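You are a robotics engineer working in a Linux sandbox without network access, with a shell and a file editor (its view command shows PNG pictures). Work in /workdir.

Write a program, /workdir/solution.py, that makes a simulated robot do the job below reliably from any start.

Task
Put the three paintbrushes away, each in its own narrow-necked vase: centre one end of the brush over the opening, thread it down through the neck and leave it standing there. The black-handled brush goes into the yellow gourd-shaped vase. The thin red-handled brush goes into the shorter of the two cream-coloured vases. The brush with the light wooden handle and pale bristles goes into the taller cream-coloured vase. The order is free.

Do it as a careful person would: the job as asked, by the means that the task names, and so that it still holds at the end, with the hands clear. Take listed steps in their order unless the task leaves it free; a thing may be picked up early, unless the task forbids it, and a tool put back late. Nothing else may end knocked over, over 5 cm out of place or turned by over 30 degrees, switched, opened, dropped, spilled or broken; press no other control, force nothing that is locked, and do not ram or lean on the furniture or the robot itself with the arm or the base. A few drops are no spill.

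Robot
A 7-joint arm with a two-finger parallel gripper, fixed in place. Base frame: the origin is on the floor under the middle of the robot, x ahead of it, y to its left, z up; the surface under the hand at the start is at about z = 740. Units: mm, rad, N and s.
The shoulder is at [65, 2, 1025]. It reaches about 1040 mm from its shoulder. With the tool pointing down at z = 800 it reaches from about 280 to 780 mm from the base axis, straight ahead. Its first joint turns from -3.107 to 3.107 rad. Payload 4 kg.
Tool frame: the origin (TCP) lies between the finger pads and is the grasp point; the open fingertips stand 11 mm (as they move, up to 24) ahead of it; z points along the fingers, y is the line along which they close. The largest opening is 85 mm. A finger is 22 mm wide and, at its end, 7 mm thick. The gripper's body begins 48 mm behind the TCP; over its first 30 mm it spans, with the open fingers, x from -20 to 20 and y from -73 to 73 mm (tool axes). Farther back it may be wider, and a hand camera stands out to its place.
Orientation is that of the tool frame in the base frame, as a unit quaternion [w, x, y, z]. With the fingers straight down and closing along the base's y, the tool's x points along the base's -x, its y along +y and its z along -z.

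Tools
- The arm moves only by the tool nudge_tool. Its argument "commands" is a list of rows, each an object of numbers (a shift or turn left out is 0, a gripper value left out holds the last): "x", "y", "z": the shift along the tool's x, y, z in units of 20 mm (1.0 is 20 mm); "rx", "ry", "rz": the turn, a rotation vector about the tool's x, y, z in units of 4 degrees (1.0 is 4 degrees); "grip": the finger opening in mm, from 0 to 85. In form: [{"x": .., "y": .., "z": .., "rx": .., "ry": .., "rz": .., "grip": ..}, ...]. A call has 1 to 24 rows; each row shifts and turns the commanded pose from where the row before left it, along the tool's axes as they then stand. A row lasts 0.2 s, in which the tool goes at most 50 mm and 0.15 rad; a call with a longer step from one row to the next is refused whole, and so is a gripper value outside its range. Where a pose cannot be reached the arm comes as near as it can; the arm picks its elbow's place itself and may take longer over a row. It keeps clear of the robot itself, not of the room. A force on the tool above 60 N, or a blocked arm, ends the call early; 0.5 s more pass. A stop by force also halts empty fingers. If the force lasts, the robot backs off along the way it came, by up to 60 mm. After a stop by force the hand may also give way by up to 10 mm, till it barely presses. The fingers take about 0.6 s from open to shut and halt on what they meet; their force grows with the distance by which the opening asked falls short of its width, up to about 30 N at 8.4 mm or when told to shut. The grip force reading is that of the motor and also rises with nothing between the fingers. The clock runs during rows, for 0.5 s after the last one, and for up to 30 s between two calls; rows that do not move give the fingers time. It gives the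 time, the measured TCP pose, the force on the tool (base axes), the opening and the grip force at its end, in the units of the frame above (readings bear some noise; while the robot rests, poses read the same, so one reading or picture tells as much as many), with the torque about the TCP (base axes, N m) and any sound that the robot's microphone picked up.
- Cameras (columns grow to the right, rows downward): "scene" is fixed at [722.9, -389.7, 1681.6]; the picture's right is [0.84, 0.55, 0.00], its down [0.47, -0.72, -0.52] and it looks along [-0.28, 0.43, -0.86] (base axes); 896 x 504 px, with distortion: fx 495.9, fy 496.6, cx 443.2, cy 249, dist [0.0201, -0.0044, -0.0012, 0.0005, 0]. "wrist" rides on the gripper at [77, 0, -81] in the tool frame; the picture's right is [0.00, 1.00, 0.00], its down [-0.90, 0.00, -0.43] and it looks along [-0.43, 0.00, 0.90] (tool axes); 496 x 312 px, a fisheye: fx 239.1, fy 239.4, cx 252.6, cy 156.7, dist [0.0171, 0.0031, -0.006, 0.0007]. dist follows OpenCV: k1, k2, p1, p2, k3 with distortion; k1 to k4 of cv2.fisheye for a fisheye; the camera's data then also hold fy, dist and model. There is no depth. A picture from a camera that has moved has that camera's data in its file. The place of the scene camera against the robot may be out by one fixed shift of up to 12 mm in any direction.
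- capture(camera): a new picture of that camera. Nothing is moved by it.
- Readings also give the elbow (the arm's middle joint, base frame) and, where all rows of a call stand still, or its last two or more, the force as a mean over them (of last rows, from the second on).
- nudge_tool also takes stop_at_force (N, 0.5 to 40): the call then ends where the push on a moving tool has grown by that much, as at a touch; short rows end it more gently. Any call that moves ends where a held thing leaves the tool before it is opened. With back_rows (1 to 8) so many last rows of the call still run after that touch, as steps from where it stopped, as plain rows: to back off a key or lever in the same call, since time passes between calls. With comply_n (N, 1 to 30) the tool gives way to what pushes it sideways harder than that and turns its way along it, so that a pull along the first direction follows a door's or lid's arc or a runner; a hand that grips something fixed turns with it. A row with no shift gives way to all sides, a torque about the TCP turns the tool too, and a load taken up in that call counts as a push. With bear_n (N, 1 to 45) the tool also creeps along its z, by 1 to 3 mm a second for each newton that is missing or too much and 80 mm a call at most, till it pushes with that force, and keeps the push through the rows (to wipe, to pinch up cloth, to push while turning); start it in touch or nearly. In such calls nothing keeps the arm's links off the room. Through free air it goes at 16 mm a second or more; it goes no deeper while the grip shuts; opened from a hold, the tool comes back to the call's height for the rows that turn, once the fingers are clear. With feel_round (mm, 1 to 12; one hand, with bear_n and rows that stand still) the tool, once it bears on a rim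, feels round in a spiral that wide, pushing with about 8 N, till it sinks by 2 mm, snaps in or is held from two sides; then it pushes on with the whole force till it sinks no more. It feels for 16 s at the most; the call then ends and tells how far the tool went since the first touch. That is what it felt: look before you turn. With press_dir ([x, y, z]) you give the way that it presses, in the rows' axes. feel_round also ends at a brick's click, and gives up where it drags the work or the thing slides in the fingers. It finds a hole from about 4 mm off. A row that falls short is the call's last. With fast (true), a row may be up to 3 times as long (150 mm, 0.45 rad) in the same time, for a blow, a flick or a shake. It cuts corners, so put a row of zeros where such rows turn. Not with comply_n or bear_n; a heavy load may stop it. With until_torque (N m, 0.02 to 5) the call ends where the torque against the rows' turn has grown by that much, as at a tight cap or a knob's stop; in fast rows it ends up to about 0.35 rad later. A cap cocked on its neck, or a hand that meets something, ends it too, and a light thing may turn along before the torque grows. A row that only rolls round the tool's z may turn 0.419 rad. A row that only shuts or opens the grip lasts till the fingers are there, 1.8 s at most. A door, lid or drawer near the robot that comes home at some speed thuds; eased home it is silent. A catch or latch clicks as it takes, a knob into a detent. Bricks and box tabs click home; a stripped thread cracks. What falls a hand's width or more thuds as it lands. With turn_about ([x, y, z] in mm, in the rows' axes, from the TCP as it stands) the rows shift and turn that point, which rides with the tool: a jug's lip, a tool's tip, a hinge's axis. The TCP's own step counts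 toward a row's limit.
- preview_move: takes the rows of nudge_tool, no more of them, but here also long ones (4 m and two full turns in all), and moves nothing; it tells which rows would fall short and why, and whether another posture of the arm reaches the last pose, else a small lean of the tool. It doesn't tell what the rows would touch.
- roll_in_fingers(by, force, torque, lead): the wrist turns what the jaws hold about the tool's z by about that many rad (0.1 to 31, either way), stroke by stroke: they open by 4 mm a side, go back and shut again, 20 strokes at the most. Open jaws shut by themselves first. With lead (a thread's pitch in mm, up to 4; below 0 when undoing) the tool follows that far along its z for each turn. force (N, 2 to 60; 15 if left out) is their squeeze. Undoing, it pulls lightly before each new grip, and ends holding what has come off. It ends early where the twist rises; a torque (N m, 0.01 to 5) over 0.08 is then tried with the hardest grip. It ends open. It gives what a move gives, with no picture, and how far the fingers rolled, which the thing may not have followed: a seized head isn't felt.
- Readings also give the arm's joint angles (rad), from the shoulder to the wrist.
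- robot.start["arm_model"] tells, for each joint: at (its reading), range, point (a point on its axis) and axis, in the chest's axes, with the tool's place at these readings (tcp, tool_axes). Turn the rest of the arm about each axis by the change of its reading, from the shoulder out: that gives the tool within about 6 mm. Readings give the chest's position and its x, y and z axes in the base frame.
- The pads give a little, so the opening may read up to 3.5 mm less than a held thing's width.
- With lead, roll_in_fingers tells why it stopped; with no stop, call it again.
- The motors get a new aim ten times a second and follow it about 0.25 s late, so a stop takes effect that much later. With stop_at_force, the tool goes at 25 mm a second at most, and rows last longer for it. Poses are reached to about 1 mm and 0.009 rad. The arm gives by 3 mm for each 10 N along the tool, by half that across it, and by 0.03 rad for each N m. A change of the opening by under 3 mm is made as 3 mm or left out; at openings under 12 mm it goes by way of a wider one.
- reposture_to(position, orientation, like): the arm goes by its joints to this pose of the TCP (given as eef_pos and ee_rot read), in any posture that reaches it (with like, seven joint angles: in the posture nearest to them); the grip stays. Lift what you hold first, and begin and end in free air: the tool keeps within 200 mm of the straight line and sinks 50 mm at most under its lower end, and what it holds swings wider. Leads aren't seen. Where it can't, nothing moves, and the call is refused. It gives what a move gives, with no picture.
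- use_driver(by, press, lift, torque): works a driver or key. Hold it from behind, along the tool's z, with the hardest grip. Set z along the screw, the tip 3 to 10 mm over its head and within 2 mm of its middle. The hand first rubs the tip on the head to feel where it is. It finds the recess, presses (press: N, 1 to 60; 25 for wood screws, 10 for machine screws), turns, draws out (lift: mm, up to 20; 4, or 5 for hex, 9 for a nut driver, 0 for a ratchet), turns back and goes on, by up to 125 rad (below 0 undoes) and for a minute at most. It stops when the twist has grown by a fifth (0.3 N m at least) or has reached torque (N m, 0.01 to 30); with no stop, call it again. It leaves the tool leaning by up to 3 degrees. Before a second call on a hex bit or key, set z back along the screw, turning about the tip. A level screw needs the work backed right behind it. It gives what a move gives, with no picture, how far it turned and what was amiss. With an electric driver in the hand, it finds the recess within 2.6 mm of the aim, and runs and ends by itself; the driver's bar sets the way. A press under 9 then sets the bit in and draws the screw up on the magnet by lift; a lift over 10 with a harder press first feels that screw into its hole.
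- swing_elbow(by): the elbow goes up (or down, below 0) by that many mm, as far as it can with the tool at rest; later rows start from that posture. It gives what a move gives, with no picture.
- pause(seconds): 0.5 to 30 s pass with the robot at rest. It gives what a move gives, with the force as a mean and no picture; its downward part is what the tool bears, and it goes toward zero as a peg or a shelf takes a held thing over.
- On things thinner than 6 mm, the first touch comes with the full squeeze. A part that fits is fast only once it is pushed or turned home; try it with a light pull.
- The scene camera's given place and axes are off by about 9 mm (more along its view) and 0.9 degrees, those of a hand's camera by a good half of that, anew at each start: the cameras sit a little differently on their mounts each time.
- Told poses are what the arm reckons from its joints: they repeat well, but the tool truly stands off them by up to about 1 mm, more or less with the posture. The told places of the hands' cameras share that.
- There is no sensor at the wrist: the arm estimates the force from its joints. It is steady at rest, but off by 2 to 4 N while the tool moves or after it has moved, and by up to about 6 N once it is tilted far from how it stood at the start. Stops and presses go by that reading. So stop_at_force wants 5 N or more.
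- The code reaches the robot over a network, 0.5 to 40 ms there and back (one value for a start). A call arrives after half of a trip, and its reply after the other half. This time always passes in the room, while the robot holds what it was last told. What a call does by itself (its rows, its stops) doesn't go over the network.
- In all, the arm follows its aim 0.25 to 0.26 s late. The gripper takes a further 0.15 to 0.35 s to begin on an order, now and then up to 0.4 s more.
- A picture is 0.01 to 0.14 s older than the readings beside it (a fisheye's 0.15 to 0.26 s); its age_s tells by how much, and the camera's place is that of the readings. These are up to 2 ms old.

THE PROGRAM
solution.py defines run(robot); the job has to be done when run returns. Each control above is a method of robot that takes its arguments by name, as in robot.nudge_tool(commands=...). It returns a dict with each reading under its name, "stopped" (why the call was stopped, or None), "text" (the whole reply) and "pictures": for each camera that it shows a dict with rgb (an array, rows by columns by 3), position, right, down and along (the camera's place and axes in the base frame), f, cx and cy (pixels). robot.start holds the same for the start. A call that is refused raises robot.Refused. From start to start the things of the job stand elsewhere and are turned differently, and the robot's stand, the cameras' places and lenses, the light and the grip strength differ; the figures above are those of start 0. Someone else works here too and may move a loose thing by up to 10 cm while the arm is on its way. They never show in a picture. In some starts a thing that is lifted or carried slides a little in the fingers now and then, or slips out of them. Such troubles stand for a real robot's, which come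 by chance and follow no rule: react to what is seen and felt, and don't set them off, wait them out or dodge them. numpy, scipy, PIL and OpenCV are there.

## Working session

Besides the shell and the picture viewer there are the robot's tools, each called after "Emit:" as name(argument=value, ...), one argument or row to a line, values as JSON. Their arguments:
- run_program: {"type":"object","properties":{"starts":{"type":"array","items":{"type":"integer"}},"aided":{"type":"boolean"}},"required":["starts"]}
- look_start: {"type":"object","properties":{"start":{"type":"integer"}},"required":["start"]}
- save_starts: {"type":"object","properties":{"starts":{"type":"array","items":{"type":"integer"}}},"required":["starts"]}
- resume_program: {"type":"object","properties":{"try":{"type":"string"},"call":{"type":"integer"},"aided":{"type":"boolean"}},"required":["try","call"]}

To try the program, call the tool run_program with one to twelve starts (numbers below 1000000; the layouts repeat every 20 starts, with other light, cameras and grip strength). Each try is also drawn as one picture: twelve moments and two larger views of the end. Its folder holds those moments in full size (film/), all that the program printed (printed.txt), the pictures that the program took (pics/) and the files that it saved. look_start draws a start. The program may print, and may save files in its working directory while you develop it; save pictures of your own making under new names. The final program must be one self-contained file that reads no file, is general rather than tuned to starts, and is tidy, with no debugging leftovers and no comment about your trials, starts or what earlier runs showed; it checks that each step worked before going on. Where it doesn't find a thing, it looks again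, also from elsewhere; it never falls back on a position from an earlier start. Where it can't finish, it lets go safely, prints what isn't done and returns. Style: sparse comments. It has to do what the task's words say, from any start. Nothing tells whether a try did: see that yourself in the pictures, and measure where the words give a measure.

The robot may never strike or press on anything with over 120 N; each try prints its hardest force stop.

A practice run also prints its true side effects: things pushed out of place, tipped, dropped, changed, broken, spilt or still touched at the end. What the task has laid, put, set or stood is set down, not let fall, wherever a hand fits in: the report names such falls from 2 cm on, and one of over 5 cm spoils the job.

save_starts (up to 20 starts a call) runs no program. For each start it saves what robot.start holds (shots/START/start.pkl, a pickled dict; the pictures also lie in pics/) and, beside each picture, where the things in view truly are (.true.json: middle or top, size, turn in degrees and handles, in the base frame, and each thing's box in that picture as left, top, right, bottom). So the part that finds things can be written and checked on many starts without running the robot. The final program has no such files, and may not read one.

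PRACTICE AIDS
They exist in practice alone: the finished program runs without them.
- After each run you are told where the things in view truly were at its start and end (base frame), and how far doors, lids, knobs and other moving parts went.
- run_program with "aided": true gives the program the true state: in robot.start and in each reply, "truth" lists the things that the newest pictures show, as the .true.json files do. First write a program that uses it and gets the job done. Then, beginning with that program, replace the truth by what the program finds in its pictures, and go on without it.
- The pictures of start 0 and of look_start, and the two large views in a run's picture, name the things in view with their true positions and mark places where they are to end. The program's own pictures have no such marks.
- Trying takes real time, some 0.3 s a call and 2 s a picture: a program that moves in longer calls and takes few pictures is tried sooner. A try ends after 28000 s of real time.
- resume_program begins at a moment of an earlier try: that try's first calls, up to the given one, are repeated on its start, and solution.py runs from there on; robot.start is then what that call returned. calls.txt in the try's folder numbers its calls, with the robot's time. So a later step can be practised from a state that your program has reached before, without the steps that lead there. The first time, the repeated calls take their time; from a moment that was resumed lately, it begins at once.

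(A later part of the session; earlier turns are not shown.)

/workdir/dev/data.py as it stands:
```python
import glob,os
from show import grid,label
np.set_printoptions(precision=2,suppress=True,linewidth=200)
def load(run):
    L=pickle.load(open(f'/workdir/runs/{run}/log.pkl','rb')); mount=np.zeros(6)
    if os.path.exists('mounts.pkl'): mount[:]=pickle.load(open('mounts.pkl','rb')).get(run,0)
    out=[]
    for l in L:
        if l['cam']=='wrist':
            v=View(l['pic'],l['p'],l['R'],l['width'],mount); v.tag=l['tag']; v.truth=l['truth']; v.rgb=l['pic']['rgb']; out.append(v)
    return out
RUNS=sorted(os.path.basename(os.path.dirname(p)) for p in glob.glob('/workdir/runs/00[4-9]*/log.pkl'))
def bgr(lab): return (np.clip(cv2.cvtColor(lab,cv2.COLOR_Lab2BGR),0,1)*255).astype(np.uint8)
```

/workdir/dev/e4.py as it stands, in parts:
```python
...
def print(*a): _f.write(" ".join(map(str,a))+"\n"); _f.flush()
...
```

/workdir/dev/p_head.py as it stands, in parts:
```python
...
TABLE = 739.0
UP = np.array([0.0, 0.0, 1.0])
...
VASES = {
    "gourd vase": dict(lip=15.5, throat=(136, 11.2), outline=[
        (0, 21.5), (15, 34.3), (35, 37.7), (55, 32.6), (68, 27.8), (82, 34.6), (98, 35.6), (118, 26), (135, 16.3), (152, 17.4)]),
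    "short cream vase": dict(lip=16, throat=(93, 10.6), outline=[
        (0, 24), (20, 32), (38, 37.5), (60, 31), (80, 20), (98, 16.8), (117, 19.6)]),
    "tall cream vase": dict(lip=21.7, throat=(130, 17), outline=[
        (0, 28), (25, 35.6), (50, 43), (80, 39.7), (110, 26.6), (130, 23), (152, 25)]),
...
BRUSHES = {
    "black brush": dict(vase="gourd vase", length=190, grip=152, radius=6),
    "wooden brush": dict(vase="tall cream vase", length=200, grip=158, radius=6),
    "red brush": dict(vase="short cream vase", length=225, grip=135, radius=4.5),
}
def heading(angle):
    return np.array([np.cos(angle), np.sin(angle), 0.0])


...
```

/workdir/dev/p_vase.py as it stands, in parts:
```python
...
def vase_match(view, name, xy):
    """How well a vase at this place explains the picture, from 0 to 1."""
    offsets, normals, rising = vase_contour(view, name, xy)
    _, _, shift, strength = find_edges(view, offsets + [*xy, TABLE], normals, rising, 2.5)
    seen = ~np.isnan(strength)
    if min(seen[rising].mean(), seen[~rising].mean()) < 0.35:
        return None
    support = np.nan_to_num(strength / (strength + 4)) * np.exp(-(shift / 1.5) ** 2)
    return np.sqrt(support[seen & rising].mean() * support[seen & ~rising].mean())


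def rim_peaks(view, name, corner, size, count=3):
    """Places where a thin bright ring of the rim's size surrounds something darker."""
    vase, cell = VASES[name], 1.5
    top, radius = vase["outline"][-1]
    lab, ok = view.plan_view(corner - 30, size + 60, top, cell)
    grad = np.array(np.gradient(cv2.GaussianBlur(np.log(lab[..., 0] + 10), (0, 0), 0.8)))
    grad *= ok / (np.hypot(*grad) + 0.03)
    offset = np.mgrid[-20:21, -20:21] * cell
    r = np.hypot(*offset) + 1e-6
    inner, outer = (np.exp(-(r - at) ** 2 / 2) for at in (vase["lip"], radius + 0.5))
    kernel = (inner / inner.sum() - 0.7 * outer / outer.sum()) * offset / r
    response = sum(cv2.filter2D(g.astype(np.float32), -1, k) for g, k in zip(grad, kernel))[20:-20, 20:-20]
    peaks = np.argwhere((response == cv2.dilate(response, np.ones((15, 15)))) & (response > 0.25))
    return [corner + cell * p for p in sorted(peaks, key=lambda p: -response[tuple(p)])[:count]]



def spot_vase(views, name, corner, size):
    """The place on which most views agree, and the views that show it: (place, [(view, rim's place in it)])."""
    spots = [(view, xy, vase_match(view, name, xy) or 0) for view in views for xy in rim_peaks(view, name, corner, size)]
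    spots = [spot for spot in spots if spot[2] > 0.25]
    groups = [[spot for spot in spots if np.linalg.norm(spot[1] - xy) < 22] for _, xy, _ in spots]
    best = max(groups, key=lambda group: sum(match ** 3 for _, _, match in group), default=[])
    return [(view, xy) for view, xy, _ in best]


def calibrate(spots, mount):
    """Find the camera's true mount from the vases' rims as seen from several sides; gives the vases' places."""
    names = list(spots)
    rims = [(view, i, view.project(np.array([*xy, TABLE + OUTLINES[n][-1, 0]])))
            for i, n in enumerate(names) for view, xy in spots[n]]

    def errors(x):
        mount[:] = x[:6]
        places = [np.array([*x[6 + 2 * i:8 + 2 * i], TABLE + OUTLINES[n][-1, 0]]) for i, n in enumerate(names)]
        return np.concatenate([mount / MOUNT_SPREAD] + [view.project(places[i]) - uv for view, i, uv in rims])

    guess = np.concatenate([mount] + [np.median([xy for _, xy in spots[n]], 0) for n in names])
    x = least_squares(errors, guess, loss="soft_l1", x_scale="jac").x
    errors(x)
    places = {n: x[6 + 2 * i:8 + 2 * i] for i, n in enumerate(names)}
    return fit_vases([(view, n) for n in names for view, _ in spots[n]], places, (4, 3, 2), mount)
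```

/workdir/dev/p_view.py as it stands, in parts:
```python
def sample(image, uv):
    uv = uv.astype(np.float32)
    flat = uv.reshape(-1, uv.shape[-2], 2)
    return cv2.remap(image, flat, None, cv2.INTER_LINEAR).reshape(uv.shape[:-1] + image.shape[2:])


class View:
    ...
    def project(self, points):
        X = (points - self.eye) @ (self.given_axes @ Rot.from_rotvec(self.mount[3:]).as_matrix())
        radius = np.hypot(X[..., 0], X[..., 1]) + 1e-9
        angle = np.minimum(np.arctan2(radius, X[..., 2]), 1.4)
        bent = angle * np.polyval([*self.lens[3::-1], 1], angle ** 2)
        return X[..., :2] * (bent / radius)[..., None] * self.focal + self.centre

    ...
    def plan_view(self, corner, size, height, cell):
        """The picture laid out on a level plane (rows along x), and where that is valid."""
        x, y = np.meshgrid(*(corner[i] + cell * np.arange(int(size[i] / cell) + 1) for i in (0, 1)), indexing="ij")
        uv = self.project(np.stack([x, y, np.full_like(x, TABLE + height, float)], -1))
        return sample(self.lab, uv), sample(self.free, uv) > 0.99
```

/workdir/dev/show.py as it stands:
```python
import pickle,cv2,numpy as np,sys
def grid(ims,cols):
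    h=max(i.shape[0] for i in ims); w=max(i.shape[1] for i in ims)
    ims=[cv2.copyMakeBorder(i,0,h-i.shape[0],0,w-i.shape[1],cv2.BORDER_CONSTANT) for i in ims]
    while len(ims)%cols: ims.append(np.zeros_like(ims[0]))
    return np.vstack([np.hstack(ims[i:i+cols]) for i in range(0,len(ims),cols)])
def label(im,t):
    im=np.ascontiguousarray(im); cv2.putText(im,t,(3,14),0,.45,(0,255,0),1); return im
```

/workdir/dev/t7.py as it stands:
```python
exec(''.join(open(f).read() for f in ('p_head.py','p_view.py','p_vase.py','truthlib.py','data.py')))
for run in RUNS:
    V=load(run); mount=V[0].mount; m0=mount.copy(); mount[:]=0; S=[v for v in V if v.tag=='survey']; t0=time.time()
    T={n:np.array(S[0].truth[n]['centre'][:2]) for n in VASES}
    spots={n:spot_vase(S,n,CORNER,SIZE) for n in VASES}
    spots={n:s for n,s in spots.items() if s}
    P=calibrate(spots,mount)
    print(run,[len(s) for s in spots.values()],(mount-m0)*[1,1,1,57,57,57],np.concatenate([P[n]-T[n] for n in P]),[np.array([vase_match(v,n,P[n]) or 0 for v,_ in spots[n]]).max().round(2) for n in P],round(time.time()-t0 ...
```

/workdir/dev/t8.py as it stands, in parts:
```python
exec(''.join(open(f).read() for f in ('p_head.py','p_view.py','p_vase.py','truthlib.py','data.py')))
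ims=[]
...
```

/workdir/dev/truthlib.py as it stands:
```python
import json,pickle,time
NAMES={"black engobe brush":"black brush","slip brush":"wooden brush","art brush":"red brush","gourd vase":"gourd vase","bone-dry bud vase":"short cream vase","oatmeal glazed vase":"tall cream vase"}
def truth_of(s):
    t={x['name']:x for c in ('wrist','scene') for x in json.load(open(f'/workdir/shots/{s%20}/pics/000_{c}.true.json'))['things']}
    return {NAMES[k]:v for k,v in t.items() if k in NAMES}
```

View /workdir/m0.png

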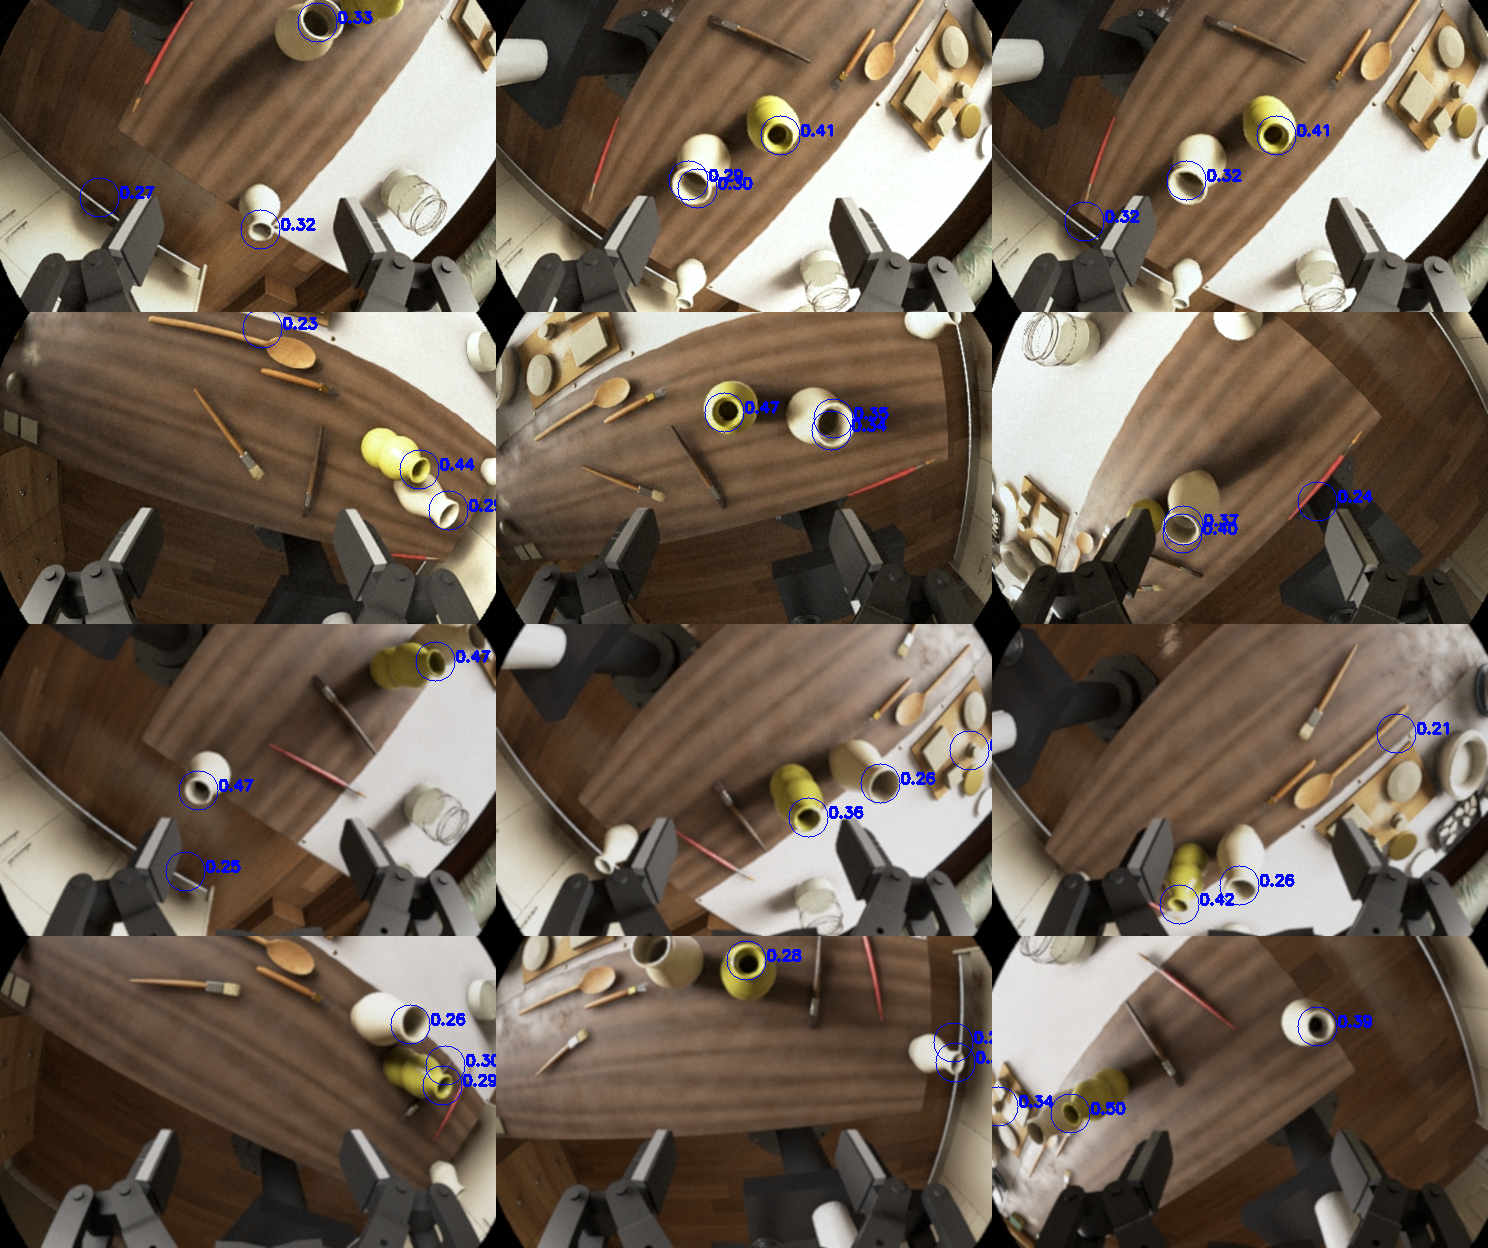

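```bash
cd /workdir/dev; python - <<'EOF'
s=open('p_vase.py').read()
s=s.replace('''    return np.sqrt(support[seen''','''    belly = view.project(offsets[seen & ~rising] * [0.75, 0.75, 1] + [*xy, TABLE])
    L, _, b = sample(view.lab, belly).T
    view.dbg = np.median(b / (L + 16))
    if not VASES[name]["yellowness"][0] < np.median(b / (L + 16)) < VASES[name]["yellowness"][1]:
        return 0.0
    return np.sqrt(support[seen''')
open('p_vase.py','w').write(s)
s=open('p_head.py').read()
s=s.replace('dict(lip=15.5','dict(yellowness=(0.38, 1), lip=15.5').replace('dict(lip=16','dict(yellowness=(-0.1, 0.42), lip=16').replace('dict(lip=21.7','dict(yellowness=(-0.1, 0.46), lip=21.7')
open('p_head.py','w').write(s)
EOF
cat > t6.py <<'EOF'
exec(''.join(open(f).read() for f in ('p_head.py','p_view.py','p_vase.py','truthlib.py','data.py')))
R={n:[] for n in VASES}
for run in RUNS:
    for v in load(run):
        if v.tag.split()[0] not in('survey','vase','brush','hover'): continue
        for n in VASES:
            c=np.array(v.truth[n]['centre'][:2]); m=vase_match(v,n,c)
            if m is not None:
                R[n].append((m,v.dbg,*[vase_match(v,k,c) or 0 for k in VASES]))
for n in VASES:
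    print(n,len(R[n])); print(np.percentile(R[n],[0,2,5,10,50,90,98,100],axis=0).T)
EOF
python t6.py
```

```text
gourd vase 83
[[0.3  0.34 0.41 0.49 0.58 0.65 0.68 0.68]
 [0.4  0.49 0.53 0.55 0.61 0.65 0.67 0.69]
 [0.3  0.34 0.41 0.49 0.58 0.65 0.68 0.68]
 [0.   0.   0.   0.   0.   0.   0.06 0.32]
 [0.   0.   0.   0.   0.   0.21 0.26 0.35]]
short cream vase 73
[[0.   0.23 0.32 0.41 0.57 0.67 0.72 0.76]
 [0.05 0.09 0.1  0.11 0.17 0.29 0.35 0.53]
 [0.   0.   0.   0.   0.   0.   0.   0.21]
 [0.   0.23 0.32 0.41 0.57 0.67 0.72 0.76]
 [0.   0.   0.   0.   0.14 0.23 0.3  0.31]]
tall cream vase 86
[[0.32 0.34 0.39 0.43 0.53 0.61 0.66 0.67]
 [0.01 0.07 0.11 0.13 0.27 0.37 0.39 0.4 ]
 [0.   0.   0.   0.   0.   0.06 0.25 0.28]
 [0.   0.07 0.08 0.1  0.19 0.26 0.31 0.38]
 [0.32 0.34 0.39 0.43 0.53 0.61 0.66 0.67]]
```

```bash
cd /workdir/dev; python - <<'EOF'
s=open('p_vase.py').read()
a=s.index('    view.dbg'); b=s.index('        return 0.0')
s=s[:a]+'    if (np.median(b / (L + 16)) > 0.45) != VASES[name]["yellow"]:\n'+s[b:]
a=s.index('def spot_vase'); b=s.index('def calibrate')
s=s[:a]+'''def spot_vase(views, name, corner, size):
    """The sightings (view, place) of a vase that agree best with each other."""
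    spots = [(vase_match(view, name, xy) or 0, view, xy) for view in views for xy in rim_peaks(view, name, corner, size)]
    spots = sorted((spot for spot in spots if spot[0] > 0.25), key=lambda spot: spot[0])
    groups = [{view: (match, xy) for match, view, xy in spots if np.linalg.norm(xy - spot[2]) < 22} for spot in spots]
    best = max(groups, key=lambda group: sum(match ** 3 for match, _ in group.values()), default={})
    return [(view, xy) for view, (_, xy) in best.items()]


'''+s[b:]
s=s.replace("corner, size, count=3)","corner, size, count=5)")
open('p_vase.py','w').write(s)
s=open('p_head.py').read()
s=s.replace('yellowness=(0.38, 1)','yellow=True').replace('yellowness=(-0.1, 0.42)','yellow=False').replace('yellowness=(-0.1, 0.46)','yellow=False')
open('p_head.py','w').write(s)
EOF
python t7.py | cut -c1-140
cat > t9.py <<'EOF'
exec(''.join(open(f).read() for f in ('p_head.py','p_view.py','p_vase.py','truthlib.py','data.py')))
cols=[]
for n in BRUSHES:
    ims=[]
    for run in RUNS:
        V=load(run); c=[]
        for v in V:
            if v.tag not in('survey','brush '+n): continue
            t=v.truth[n]; u=heading(np.radians(t['yaw'])); w=np.cross(UP,u)
            s,r=np.meshgrid(np.arange(-125,125,.5),np.arange(-14,14,.5))
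            P=np.array([*t['centre'][:2],TABLE+6])+s[...,None]*u+r[...,None]*w
            uv=v.project(P); ok=sample(v.free,uv).mean()
            if ok>.97: c.append((np.linalg.norm(v.eye-t['centre'])-(1000 if v.tag!='survey' else 0),bgr(sample(v.lab,uv))))
        c.sort(key=lambda x:x[0]); ims+=[x[1] for x in c[:2]]
    cols.append(grid(ims[:22],1))
cv2.imwrite('../m0.png',grid(cols,3))
EOF
python t9.py
```

```text
004_start2 [4, 3, 6] [-0.31 -0.09  1.36  0.02  0.06  0.02] [-0.45  0.82 -0.47  1.49 -0.09  0.97] [np.float64(0.71), np.float64(0.64), np.flo
005_start0 [6, 3, 5] [ 0.28 -1.58 -0.16 -0.23 -0.02  0.08] [ 0.48 -1.43  0.72 -0.79  0.84 -1.09] [np.float64(0.7), np.float64(0.67), np.floa
005_start1 [3, 4, 4] [ 0.13 -0.45  0.99 -0.05  0.    0.01] [-1.08  0.5   0.31  0.88 -1.06  1.01] [np.float64(0.65), np.float64(0.7), np.floa
005_start10 [5, 3, 3] [ 0.2  -0.46  1.28  0.03  0.08 -0.12] [0.9  1.42 1.37 2.14 0.69 1.64] [np.float64(0.68), np.float64(0.63), np.float64(
005_start11 [3, 4, 5] [-0.04 -0.95  1.39 -0.13 -0.11  0.07] [-3.21 -0.71 -1.76  0.44 -0.88 -0.46] [np.float64(0.6), np.float64(0.7), np.floa
005_start12 [5, 4, 5] [ 0.07 -0.64  0.49 -0.06 -0.01 -0.04] [ 0.13  0.49 -0.12  0.9   0.2   0.74] [np.float64(0.65), np.float64(0.67), np.fl
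005_start3 [5, 3, 5] [ 0.33 -1.15 -0.12 -0.12 -0.04 -0.04] [0.48 0.47 1.02 0.82 1.32 0.86] [np.float64(0.68), np.float64(0.76), np.float64(0
005_start4 [5, 2, 4] [ 0.4  -0.47  0.88 -0.03 -0.04 -0.04] [ 0.27  0.58 -0.35  1.13 -0.44  1.07] [np.float64(0.69), np.float64(0.64), np.flo
005_start5 [4, 2, 5] [-0.24 -1.4   0.   -0.2  -0.    0.03] [ 0.36  0.22  0.1  -0.49  1.09  0.82] [np.float64(0.63), np.float64(0.57), np.flo
005_start6 [5, 3, 5] [-0.27  0.59  1.06  0.08  0.02 -0.1 ] [-0.55  0.41 -0.48  0.95 -0.49  1.25] [np.float64(0.68), np.float64(0.68), np.flo
005_start7 [4, 3, 5] [-0.52 -0.54  0.73  0.01  0.12 -0.01] [1.07 1.16 1.4  1.4  1.28 1.5 ] [np.float64(0.67), np.float64(0.7), np.float64(0.
005_start8 [5, 3, 3] [-0.3  -0.02  1.18  0.03  0.03  0.04] [ 0.12  0.03 -0.11  0.78  0.73  0.9 ] [np.float64(0.69), np.float64(0.72), np.flo
005_start9 [4, 4, 5] [-0.51 -1.77  1.08 -0.28  0.08  0.08] [-1.46 -0.59 -0.44  0.36 -0.39  0.15] [np.float64(0.66), np.float64(0.68), np.flo
```

View /workdir/m0.png

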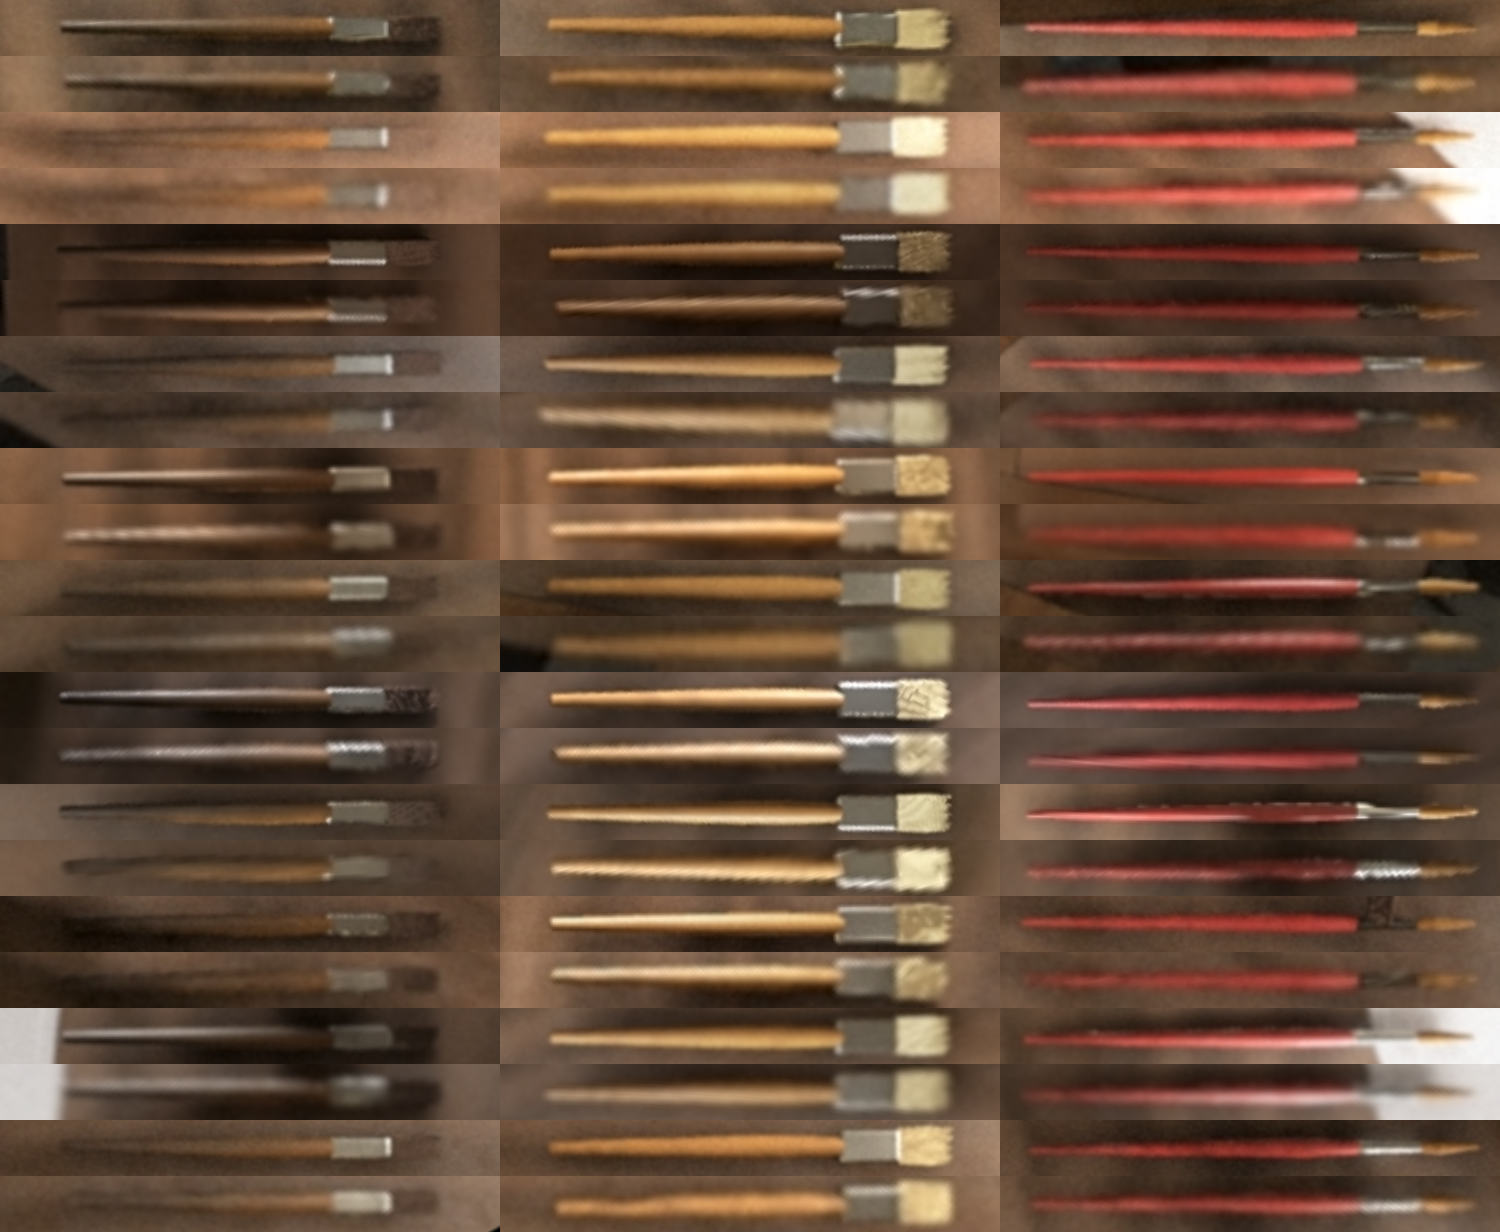

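```bash
cd /workdir/dev; cat > t10.py <<'EOF'
exec(''.join(open(f).read() for f in ('p_head.py','p_view.py','p_vase.py','truthlib.py','data.py')))
def F(lab): return np.stack([np.log(lab[...,0]+16),lab[...,1]/(lab[...,0]+16),lab[...,2]/(lab[...,0]+16)],-1)
D={run:load(run) for run in RUNS}
ref={}
for run,V in D.items():
    px=np.concatenate([F(l)[ok] for l,ok in (v.plan_view(np.array([380,-150.]),np.array([250,650]),0,5) for v in V if v.tag=='survey')])
    ref[run]=np.median(px,0); print(run,ref[run],end=';')
for n in BRUSHES:
    A=[];Ln=BRUSHES[n]['length']
    for run,V in D.items():
        for v in V:
            if v.tag not in('survey','brush '+n): continue
            t=v.truth[n]; u=heading(np.radians(t['yaw'])); w=np.cross(UP,u)
            s,r=np.meshgrid(np.arange(-10,Ln+10,1.),np.arange(-14,14.1,1))
            P=np.array([*t['centre'][:2],TABLE+6])+(s[...,None]-Ln/2)*u+r[...,None]*w
            uv=v.project(P); ok=sample(v.free,uv).mean()
            if ok>.97 and np.linalg.norm(v.eye-t['centre'])<520: A.append(F(sample(v.lab,uv))-ref[run])
    A=np.array(A); print('\n',n,len(A))
    for s in range(0,Ln+10,12):
        I=A[:,12:17,s:s+12].mean((1,2)); O=(A[:,:3,s:s+12].mean((1,2))+A[:,-3:,s:s+12].mean((1,2)))/2
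        q=lambda X:' '.join('[%5.2f %5.2f %5.2f]'%tuple(c) for c in np.percentile(X,[10,50,90],axis=0).T)
        print('%4d'%(s-4),q(I),' | ',q(I-O))
EOF
python t10.py
```

```text
004_start2 [4.04 0.13 0.33];005_start0 [4.14 0.18 0.34];005_start1 [3.66 0.2  0.33];005_start10 [3.95 0.11 0.25];005_start11 [4.05 0.19 0.36];005_start12 [3.89 0.12 0.31];005_start3 [3.9  0.12 0.22];005_start4 [3.96 0.12 0.27];005_start5 [3.99 0.15 0.31];005_start6 [3.94 0.13 0.27];005_start7 [3.89 0.14 0.31];005_start8 [3.92 0.19 0.33];005_start9 [3.96 0.13 0.26];
 black brush 56
  -4 [-0.41 -0.10  0.16] [-0.04 -0.00  0.01] [-0.09 -0.02  0.02]  |  [-0.23 -0.02  0.04] [-0.01 -0.00  0.01] [-0.02 -0.01  0.01]
   8 [-0.45 -0.22  0.08] [-0.06 -0.02  0.01] [-0.11 -0.03 -0.00]  |  [-0.30 -0.20  0.12] [-0.06 -0.01  0.01] [-0.11 -0.01  0.02]
  20 [-0.50 -0.22  0.08] [-0.06 -0.02  0.01] [-0.11 -0.04 -0.01]  |  [-0.29 -0.18  0.21] [-0.06 -0.01  0.02] [-0.11 -0.01  0.04]
  32 [-0.45 -0.21  0.11] [-0.06 -0.02  0.01] [-0.11 -0.04  0.00]  |  [-0.24 -0.13  0.31] [-0.06 -0.01  0.02] [-0.11 -0.01  0.04]
  44 [-0.43 -0.19  0.12] [-0.05 -0.01  0.01] [-0.11 -0.02  0.03]  |  [-0.26 -0.07  0.31] [-0.06 -0.01  0.02] [-0.09  0.00  0.04]
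  56 [-0.36 -0.14  0.18] [-0.05 -0.01  0.01] [-0.10 -0.01  0.04]  |  [-0.17 -0.00  0.35] [-0.06 -0.01  0.02] [-0.09  0.01  0.05]
  68 [-0.31 -0.10  0.19] [-0.05 -0.01  0.02] [-0.09  0.01  0.06]  |  [-0.11  0.07  0.43] [-0.04 -0.00  0.02] [-0.06  0.04  0.08]
  80 [-0.30 -0.09  0.13] [-0.04  0.00  0.04] [-0.07  0.02  0.08]  |  [-0.08  0.11  0.48] [-0.02  0.01  0.04] [-0.03  0.05  0.10]
  92 [-0.26 -0.08  0.10] [-0.02  0.02  0.05] [-0.03  0.05  0.11]  |  [-0.07  0.12  0.43] [-0.02  0.02  0.05] [-0.01  0.08  0.13]
 104 [-0.27 -0.09  0.13] [-0.01  0.03  0.05] [-0.00  0.07  0.13]  |  [-0.02  0.13  0.37] [-0.01  0.03  0.05] [ 0.01  0.10  0.15]
 116 [-0.30 -0.06  0.15] [ 0.01  0.04  0.06] [ 0.01  0.09  0.15]  |  [ 0.02  0.18  0.39] [ 0.01  0.04  0.07] [ 0.04  0.12  0.16]
 128 [-0.36 -0.03  0.20] [ 0.00  0.05  0.07] [ 0.02  0.11  0.16]  |  [ 0.07  0.19  0.42] [ 0.02  0.05  0.07] [ 0.06  0.12  0.17]
 140 [-0.10  0.10  0.32] [-0.11 -0.09 -0.06] [-0.13 -0.08 -0.04]  |  [ 0.15  0.34  0.60] [-0.10 -0.08 -0.06] [-0.10 -0.05 -0.02]
 152 [-0.05  0.12  0.38] [-0.14 -0.11 -0.09] [-0.18 -0.12 -0.07]  |  [ 0.14  0.33  0.60] [-0.13 -0.11 -0.09] [-0.14 -0.10 -0.06]
 164 [-0.20 -0.02  0.24] [-0.10 -0.07 -0.05] [-0.17 -0.10 -0.06]  |  [ 0.07  0.19  0.30] [-0.08 -0.07 -0.05] [-0.12 -0.07 -0.04]
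 176 [-0.55 -0.22  0.03] [-0.01  0.00  0.02] [-0.07 -0.05 -0.02]  |  [-0.25 -0.10  0.08] [-0.02  0.01  0.03] [-0.06 -0.02  0.02]
 188 [-0.42 -0.23  0.02] [-0.01  0.01  0.02] [-0.05 -0.03  0.00]  |  [-0.23 -0.13  0.02] [-0.01  0.00  0.02] [-0.04 -0.01  0.02]

 wooden brush 46
  -4 [-0.08  0.09  0.20] [-0.02  0.01  0.03] [-0.04  0.01  0.08]  |  [-0.04  0.05  0.14] [-0.01  0.00  0.02] [-0.00  0.03  0.06]
   8 [ 0.07  0.27  0.41] [-0.04  0.01  0.05] [-0.00  0.11  0.17]  |  [-0.00  0.30  0.46] [-0.04  0.01  0.06] [ 0.04  0.12  0.17]
  20 [ 0.11  0.29  0.42] [-0.04  0.01  0.07] [ 0.02  0.12  0.18]  |  [ 0.05  0.37  0.55] [-0.04  0.02  0.07] [ 0.05  0.13  0.20]
  32 [ 0.10  0.30  0.44] [-0.03  0.02  0.07] [ 0.04  0.13  0.19]  |  [ 0.05  0.43  0.56] [-0.04  0.02  0.07] [ 0.05  0.14  0.20]
  44 [ 0.14  0.30  0.47] [-0.03  0.02  0.07] [ 0.04  0.14  0.19]  |  [ 0.10  0.46  0.60] [-0.04  0.02  0.08] [ 0.06  0.15  0.21]
  56 [ 0.16  0.31  0.46] [-0.03  0.02  0.08] [ 0.05  0.15  0.19]  |  [ 0.16  0.45  0.66] [-0.04  0.02  0.08] [ 0.06  0.16  0.22]
  68 [ 0.16  0.32  0.49] [-0.03  0.02  0.07] [ 0.05  0.14  0.19]  |  [ 0.17  0.48  0.68] [-0.05  0.02  0.09] [ 0.06  0.16  0.22]
  80 [ 0.13  0.30  0.50] [-0.03  0.01  0.07] [ 0.06  0.16  0.20]  |  [ 0.18  0.49  0.72] [-0.04  0.02  0.08] [ 0.07  0.17  0.22]
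  92 [ 0.13  0.33  0.49] [-0.04  0.02  0.07] [ 0.08  0.16  0.20]  |  [ 0.22  0.50  0.71] [-0.05  0.01  0.08] [ 0.09  0.18  0.23]
 104 [ 0.16  0.35  0.49] [-0.05  0.02  0.08] [ 0.09  0.17  0.21]  |  [ 0.25  0.49  0.70] [-0.04  0.01  0.08] [ 0.12  0.18  0.23]
 116 [ 0.16  0.34  0.49] [-0.05  0.01  0.07] [ 0.10  0.16  0.22]  |  [ 0.28  0.50  0.67] [-0.04  0.01  0.08] [ 0.12  0.18  0.24]
 128 [ 0.15  0.34  0.51] [-0.05  0.02  0.08] [ 0.10  0.16  0.22]  |  [ 0.26  0.50  0.66] [-0.05  0.02  0.09] [ 0.12  0.17  0.24]
 140 [ 0.20  0.31  0.48] [-0.06  0.00  0.05] [ 0.04  0.11  0.18]  |  [ 0.28  0.46  0.60] [-0.06  0.01  0.06] [ 0.07  0.13  0.20]
 152 [ 0.09  0.21  0.41] [-0.14 -0.11 -0.09] [-0.17 -0.10 -0.06]  |  [ 0.20  0.37  0.47] [-0.12 -0.09 -0.07] [-0.13 -0.08 -0.04]
 164 [ 0.04  0.20  0.40] [-0.15 -0.12 -0.11] [-0.19 -0.13 -0.08]  |  [ 0.17  0.36  0.47] [-0.13 -0.11 -0.09] [-0.15 -0.10 -0.07]
 176 [ 0.28  0.45  0.55] [-0.18 -0.13 -0.11] [-0.13 -0.03 -0.01]  |  [ 0.39  0.52  0.65] [-0.14 -0.10 -0.08] [-0.10 -0.04  0.02]
 188 [ 0.37  0.55  0.64] [-0.17 -0.13 -0.11] [-0.09  0.02  0.05]  |  [ 0.44  0.52  0.78] [-0.15 -0.10 -0.08] [-0.09 -0.01  0.06]
 200 [ 0.06  0.24  0.39] [-0.09 -0.06 -0.05] [-0.05  0.01  0.04]  |  [ 0.10  0.22  0.31] [-0.08 -0.06 -0.04] [-0.02  0.01  0.04]

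 red brush 48
  -4 [-0.26 -0.05  0.06] [ 0.02  0.05  0.11] [-0.02  0.03  0.09]  |  [-0.05 -0.00  0.08] [-0.00  0.03  0.07] [-0.03  0.01  0.02]
   8 [-0.16 -0.03  0.12] [ 0.20  0.26  0.34] [-0.00  0.07  0.11]  |  [-0.03  0.04  0.18] [ 0.17  0.25  0.31] [-0.01  0.05  0.08]
  20 [-0.15 -0.03  0.09] [ 0.26  0.33  0.40] [ 0.02  0.09  0.13]  |  [-0.02  0.04  0.20] [ 0.23  0.31  0.38] [ 0.02  0.07  0.10]
  32 [-0.14 -0.04  0.10] [ 0.30  0.36  0.43] [ 0.02  0.09  0.12]  |  [-0.03  0.06  0.19] [ 0.27  0.34  0.41] [ 0.04  0.08  0.10]
  44 [-0.12 -0.01  0.12] [ 0.34  0.39  0.45] [ 0.03  0.10  0.13]  |  [-0.04  0.08  0.24] [ 0.32  0.38  0.44] [ 0.04  0.09  0.13]
  56 [-0.14 -0.01  0.13] [ 0.35  0.42  0.51] [ 0.03  0.11  0.15]  |  [ 0.01  0.11  0.33] [ 0.33  0.41  0.50] [ 0.05  0.10  0.15]
  68 [-0.12  0.01  0.12] [ 0.36  0.44  0.53] [ 0.04  0.12  0.16]  |  [ 0.01  0.15  0.34] [ 0.36  0.43  0.51] [ 0.04  0.11  0.18]
  80 [-0.12  0.01  0.13] [ 0.34  0.44  0.53] [ 0.04  0.12  0.16]  |  [ 0.02  0.19  0.32] [ 0.33  0.43  0.52] [ 0.04  0.11  0.16]
  92 [-0.15  0.01  0.18] [ 0.35  0.46  0.56] [ 0.03  0.11  0.17]  |  [ 0.10  0.20  0.39] [ 0.32  0.45  0.54] [ 0.03  0.11  0.18]
 104 [-0.19  0.02  0.18] [ 0.34  0.47  0.57] [ 0.04  0.12  0.18]  |  [ 0.12  0.22  0.49] [ 0.31  0.46  0.55] [ 0.01  0.11  0.18]
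 116 [-0.23  0.02  0.18] [ 0.39  0.49  0.59] [ 0.07  0.13  0.19]  |  [ 0.12  0.24  0.45] [ 0.37  0.47  0.58] [ 0.05  0.12  0.20]
 128 [-0.24  0.03  0.19] [ 0.39  0.50  0.58] [ 0.06  0.14  0.19]  |  [ 0.11  0.26  0.45] [ 0.37  0.48  0.58] [ 0.06  0.13  0.20]
 140 [-0.23  0.06  0.25] [ 0.37  0.51  0.59] [ 0.04  0.13  0.17]  |  [ 0.11  0.29  0.43] [ 0.36  0.49  0.56] [ 0.03  0.13  0.21]
 152 [-0.15  0.08  0.26] [ 0.32  0.47  0.54] [-0.00  0.11  0.15]  |  [ 0.16  0.30  0.48] [ 0.32  0.46  0.53] [ 0.03  0.12  0.18]
 164 [-0.09  0.07  0.30] [ 0.14  0.26  0.36] [-0.08  0.01  0.09]  |  [ 0.08  0.27  0.54] [ 0.13  0.25  0.36] [-0.07  0.02  0.11]
 176 [-0.26 -0.05  0.38] [-0.11 -0.09 -0.04] [-0.21 -0.10 -0.03]  |  [-0.10  0.14  0.56] [-0.11 -0.08 -0.03] [-0.16 -0.07 -0.01]
 188 [-0.26 -0.02  0.43] [-0.11 -0.08 -0.05] [-0.20 -0.08 -0.03]  |  [-0.19  0.10  0.63] [-0.10 -0.08 -0.01] [-0.16 -0.06  0.02]
 200 [-0.10  0.13  0.33] [-0.05  0.01  0.04] [-0.02  0.09  0.14]  |  [-0.11  0.22  0.47] [-0.02  0.02  0.06] [ 0.04  0.12  0.20]
 212 [-0.09  0.20  0.42] [-0.07  0.04  0.06] [-0.06  0.14  0.17]  |  [-0.07  0.22  0.47] [ 0.00  0.04  0.09] [ 0.10  0.16  0.21]
 224 [-0.24  0.08  0.55] [-0.11  0.01  0.03] [-0.22  0.05  0.07]  |  [-0.03  0.11  0.25] [-0.00  0.01  0.04] [ 0.04  0.06  0.10]
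```

```bash
cd /workdir/dev; cat > t11.py <<'EOF'
exec(''.join(open(f).read() for f in ('p_head.py','p_view.py','p_vase.py','truthlib.py','data.py')))
ims=[]
for run in ('005_start0','005_start4'):
    V=load(run)
    for n in BRUSHES:
        for tag in ('hover','low','lifted','vase'):
            ims+=[label(cv2.resize(v.rgb[...,::-1],None,fx=.8,fy=.8,interpolation=cv2.INTER_AREA),run+v.tag) for v in V if v.tag==tag+' '+n][:1]
cv2.imwrite('../m0.png',grid(ims[:20],4))
ims=[]
for n in BRUSHES:
  k=0
  for run in RUNS:
    V=load(run)
    row=[cv2.resize(v.rgb[170:312,222:284,::-1],None,fx=2.1,fy=2.1,interpolation=cv2.INTER_CUBIC) for tag in ('belly','over','near') for v in V if v.tag==tag+' '+n]
    if len(row)==3 and k<4: ims+=row; k+=1
cv2.imwrite('../m1.png',grid(ims,12))
EOF
python t11.py
```

```text
(no output)
```

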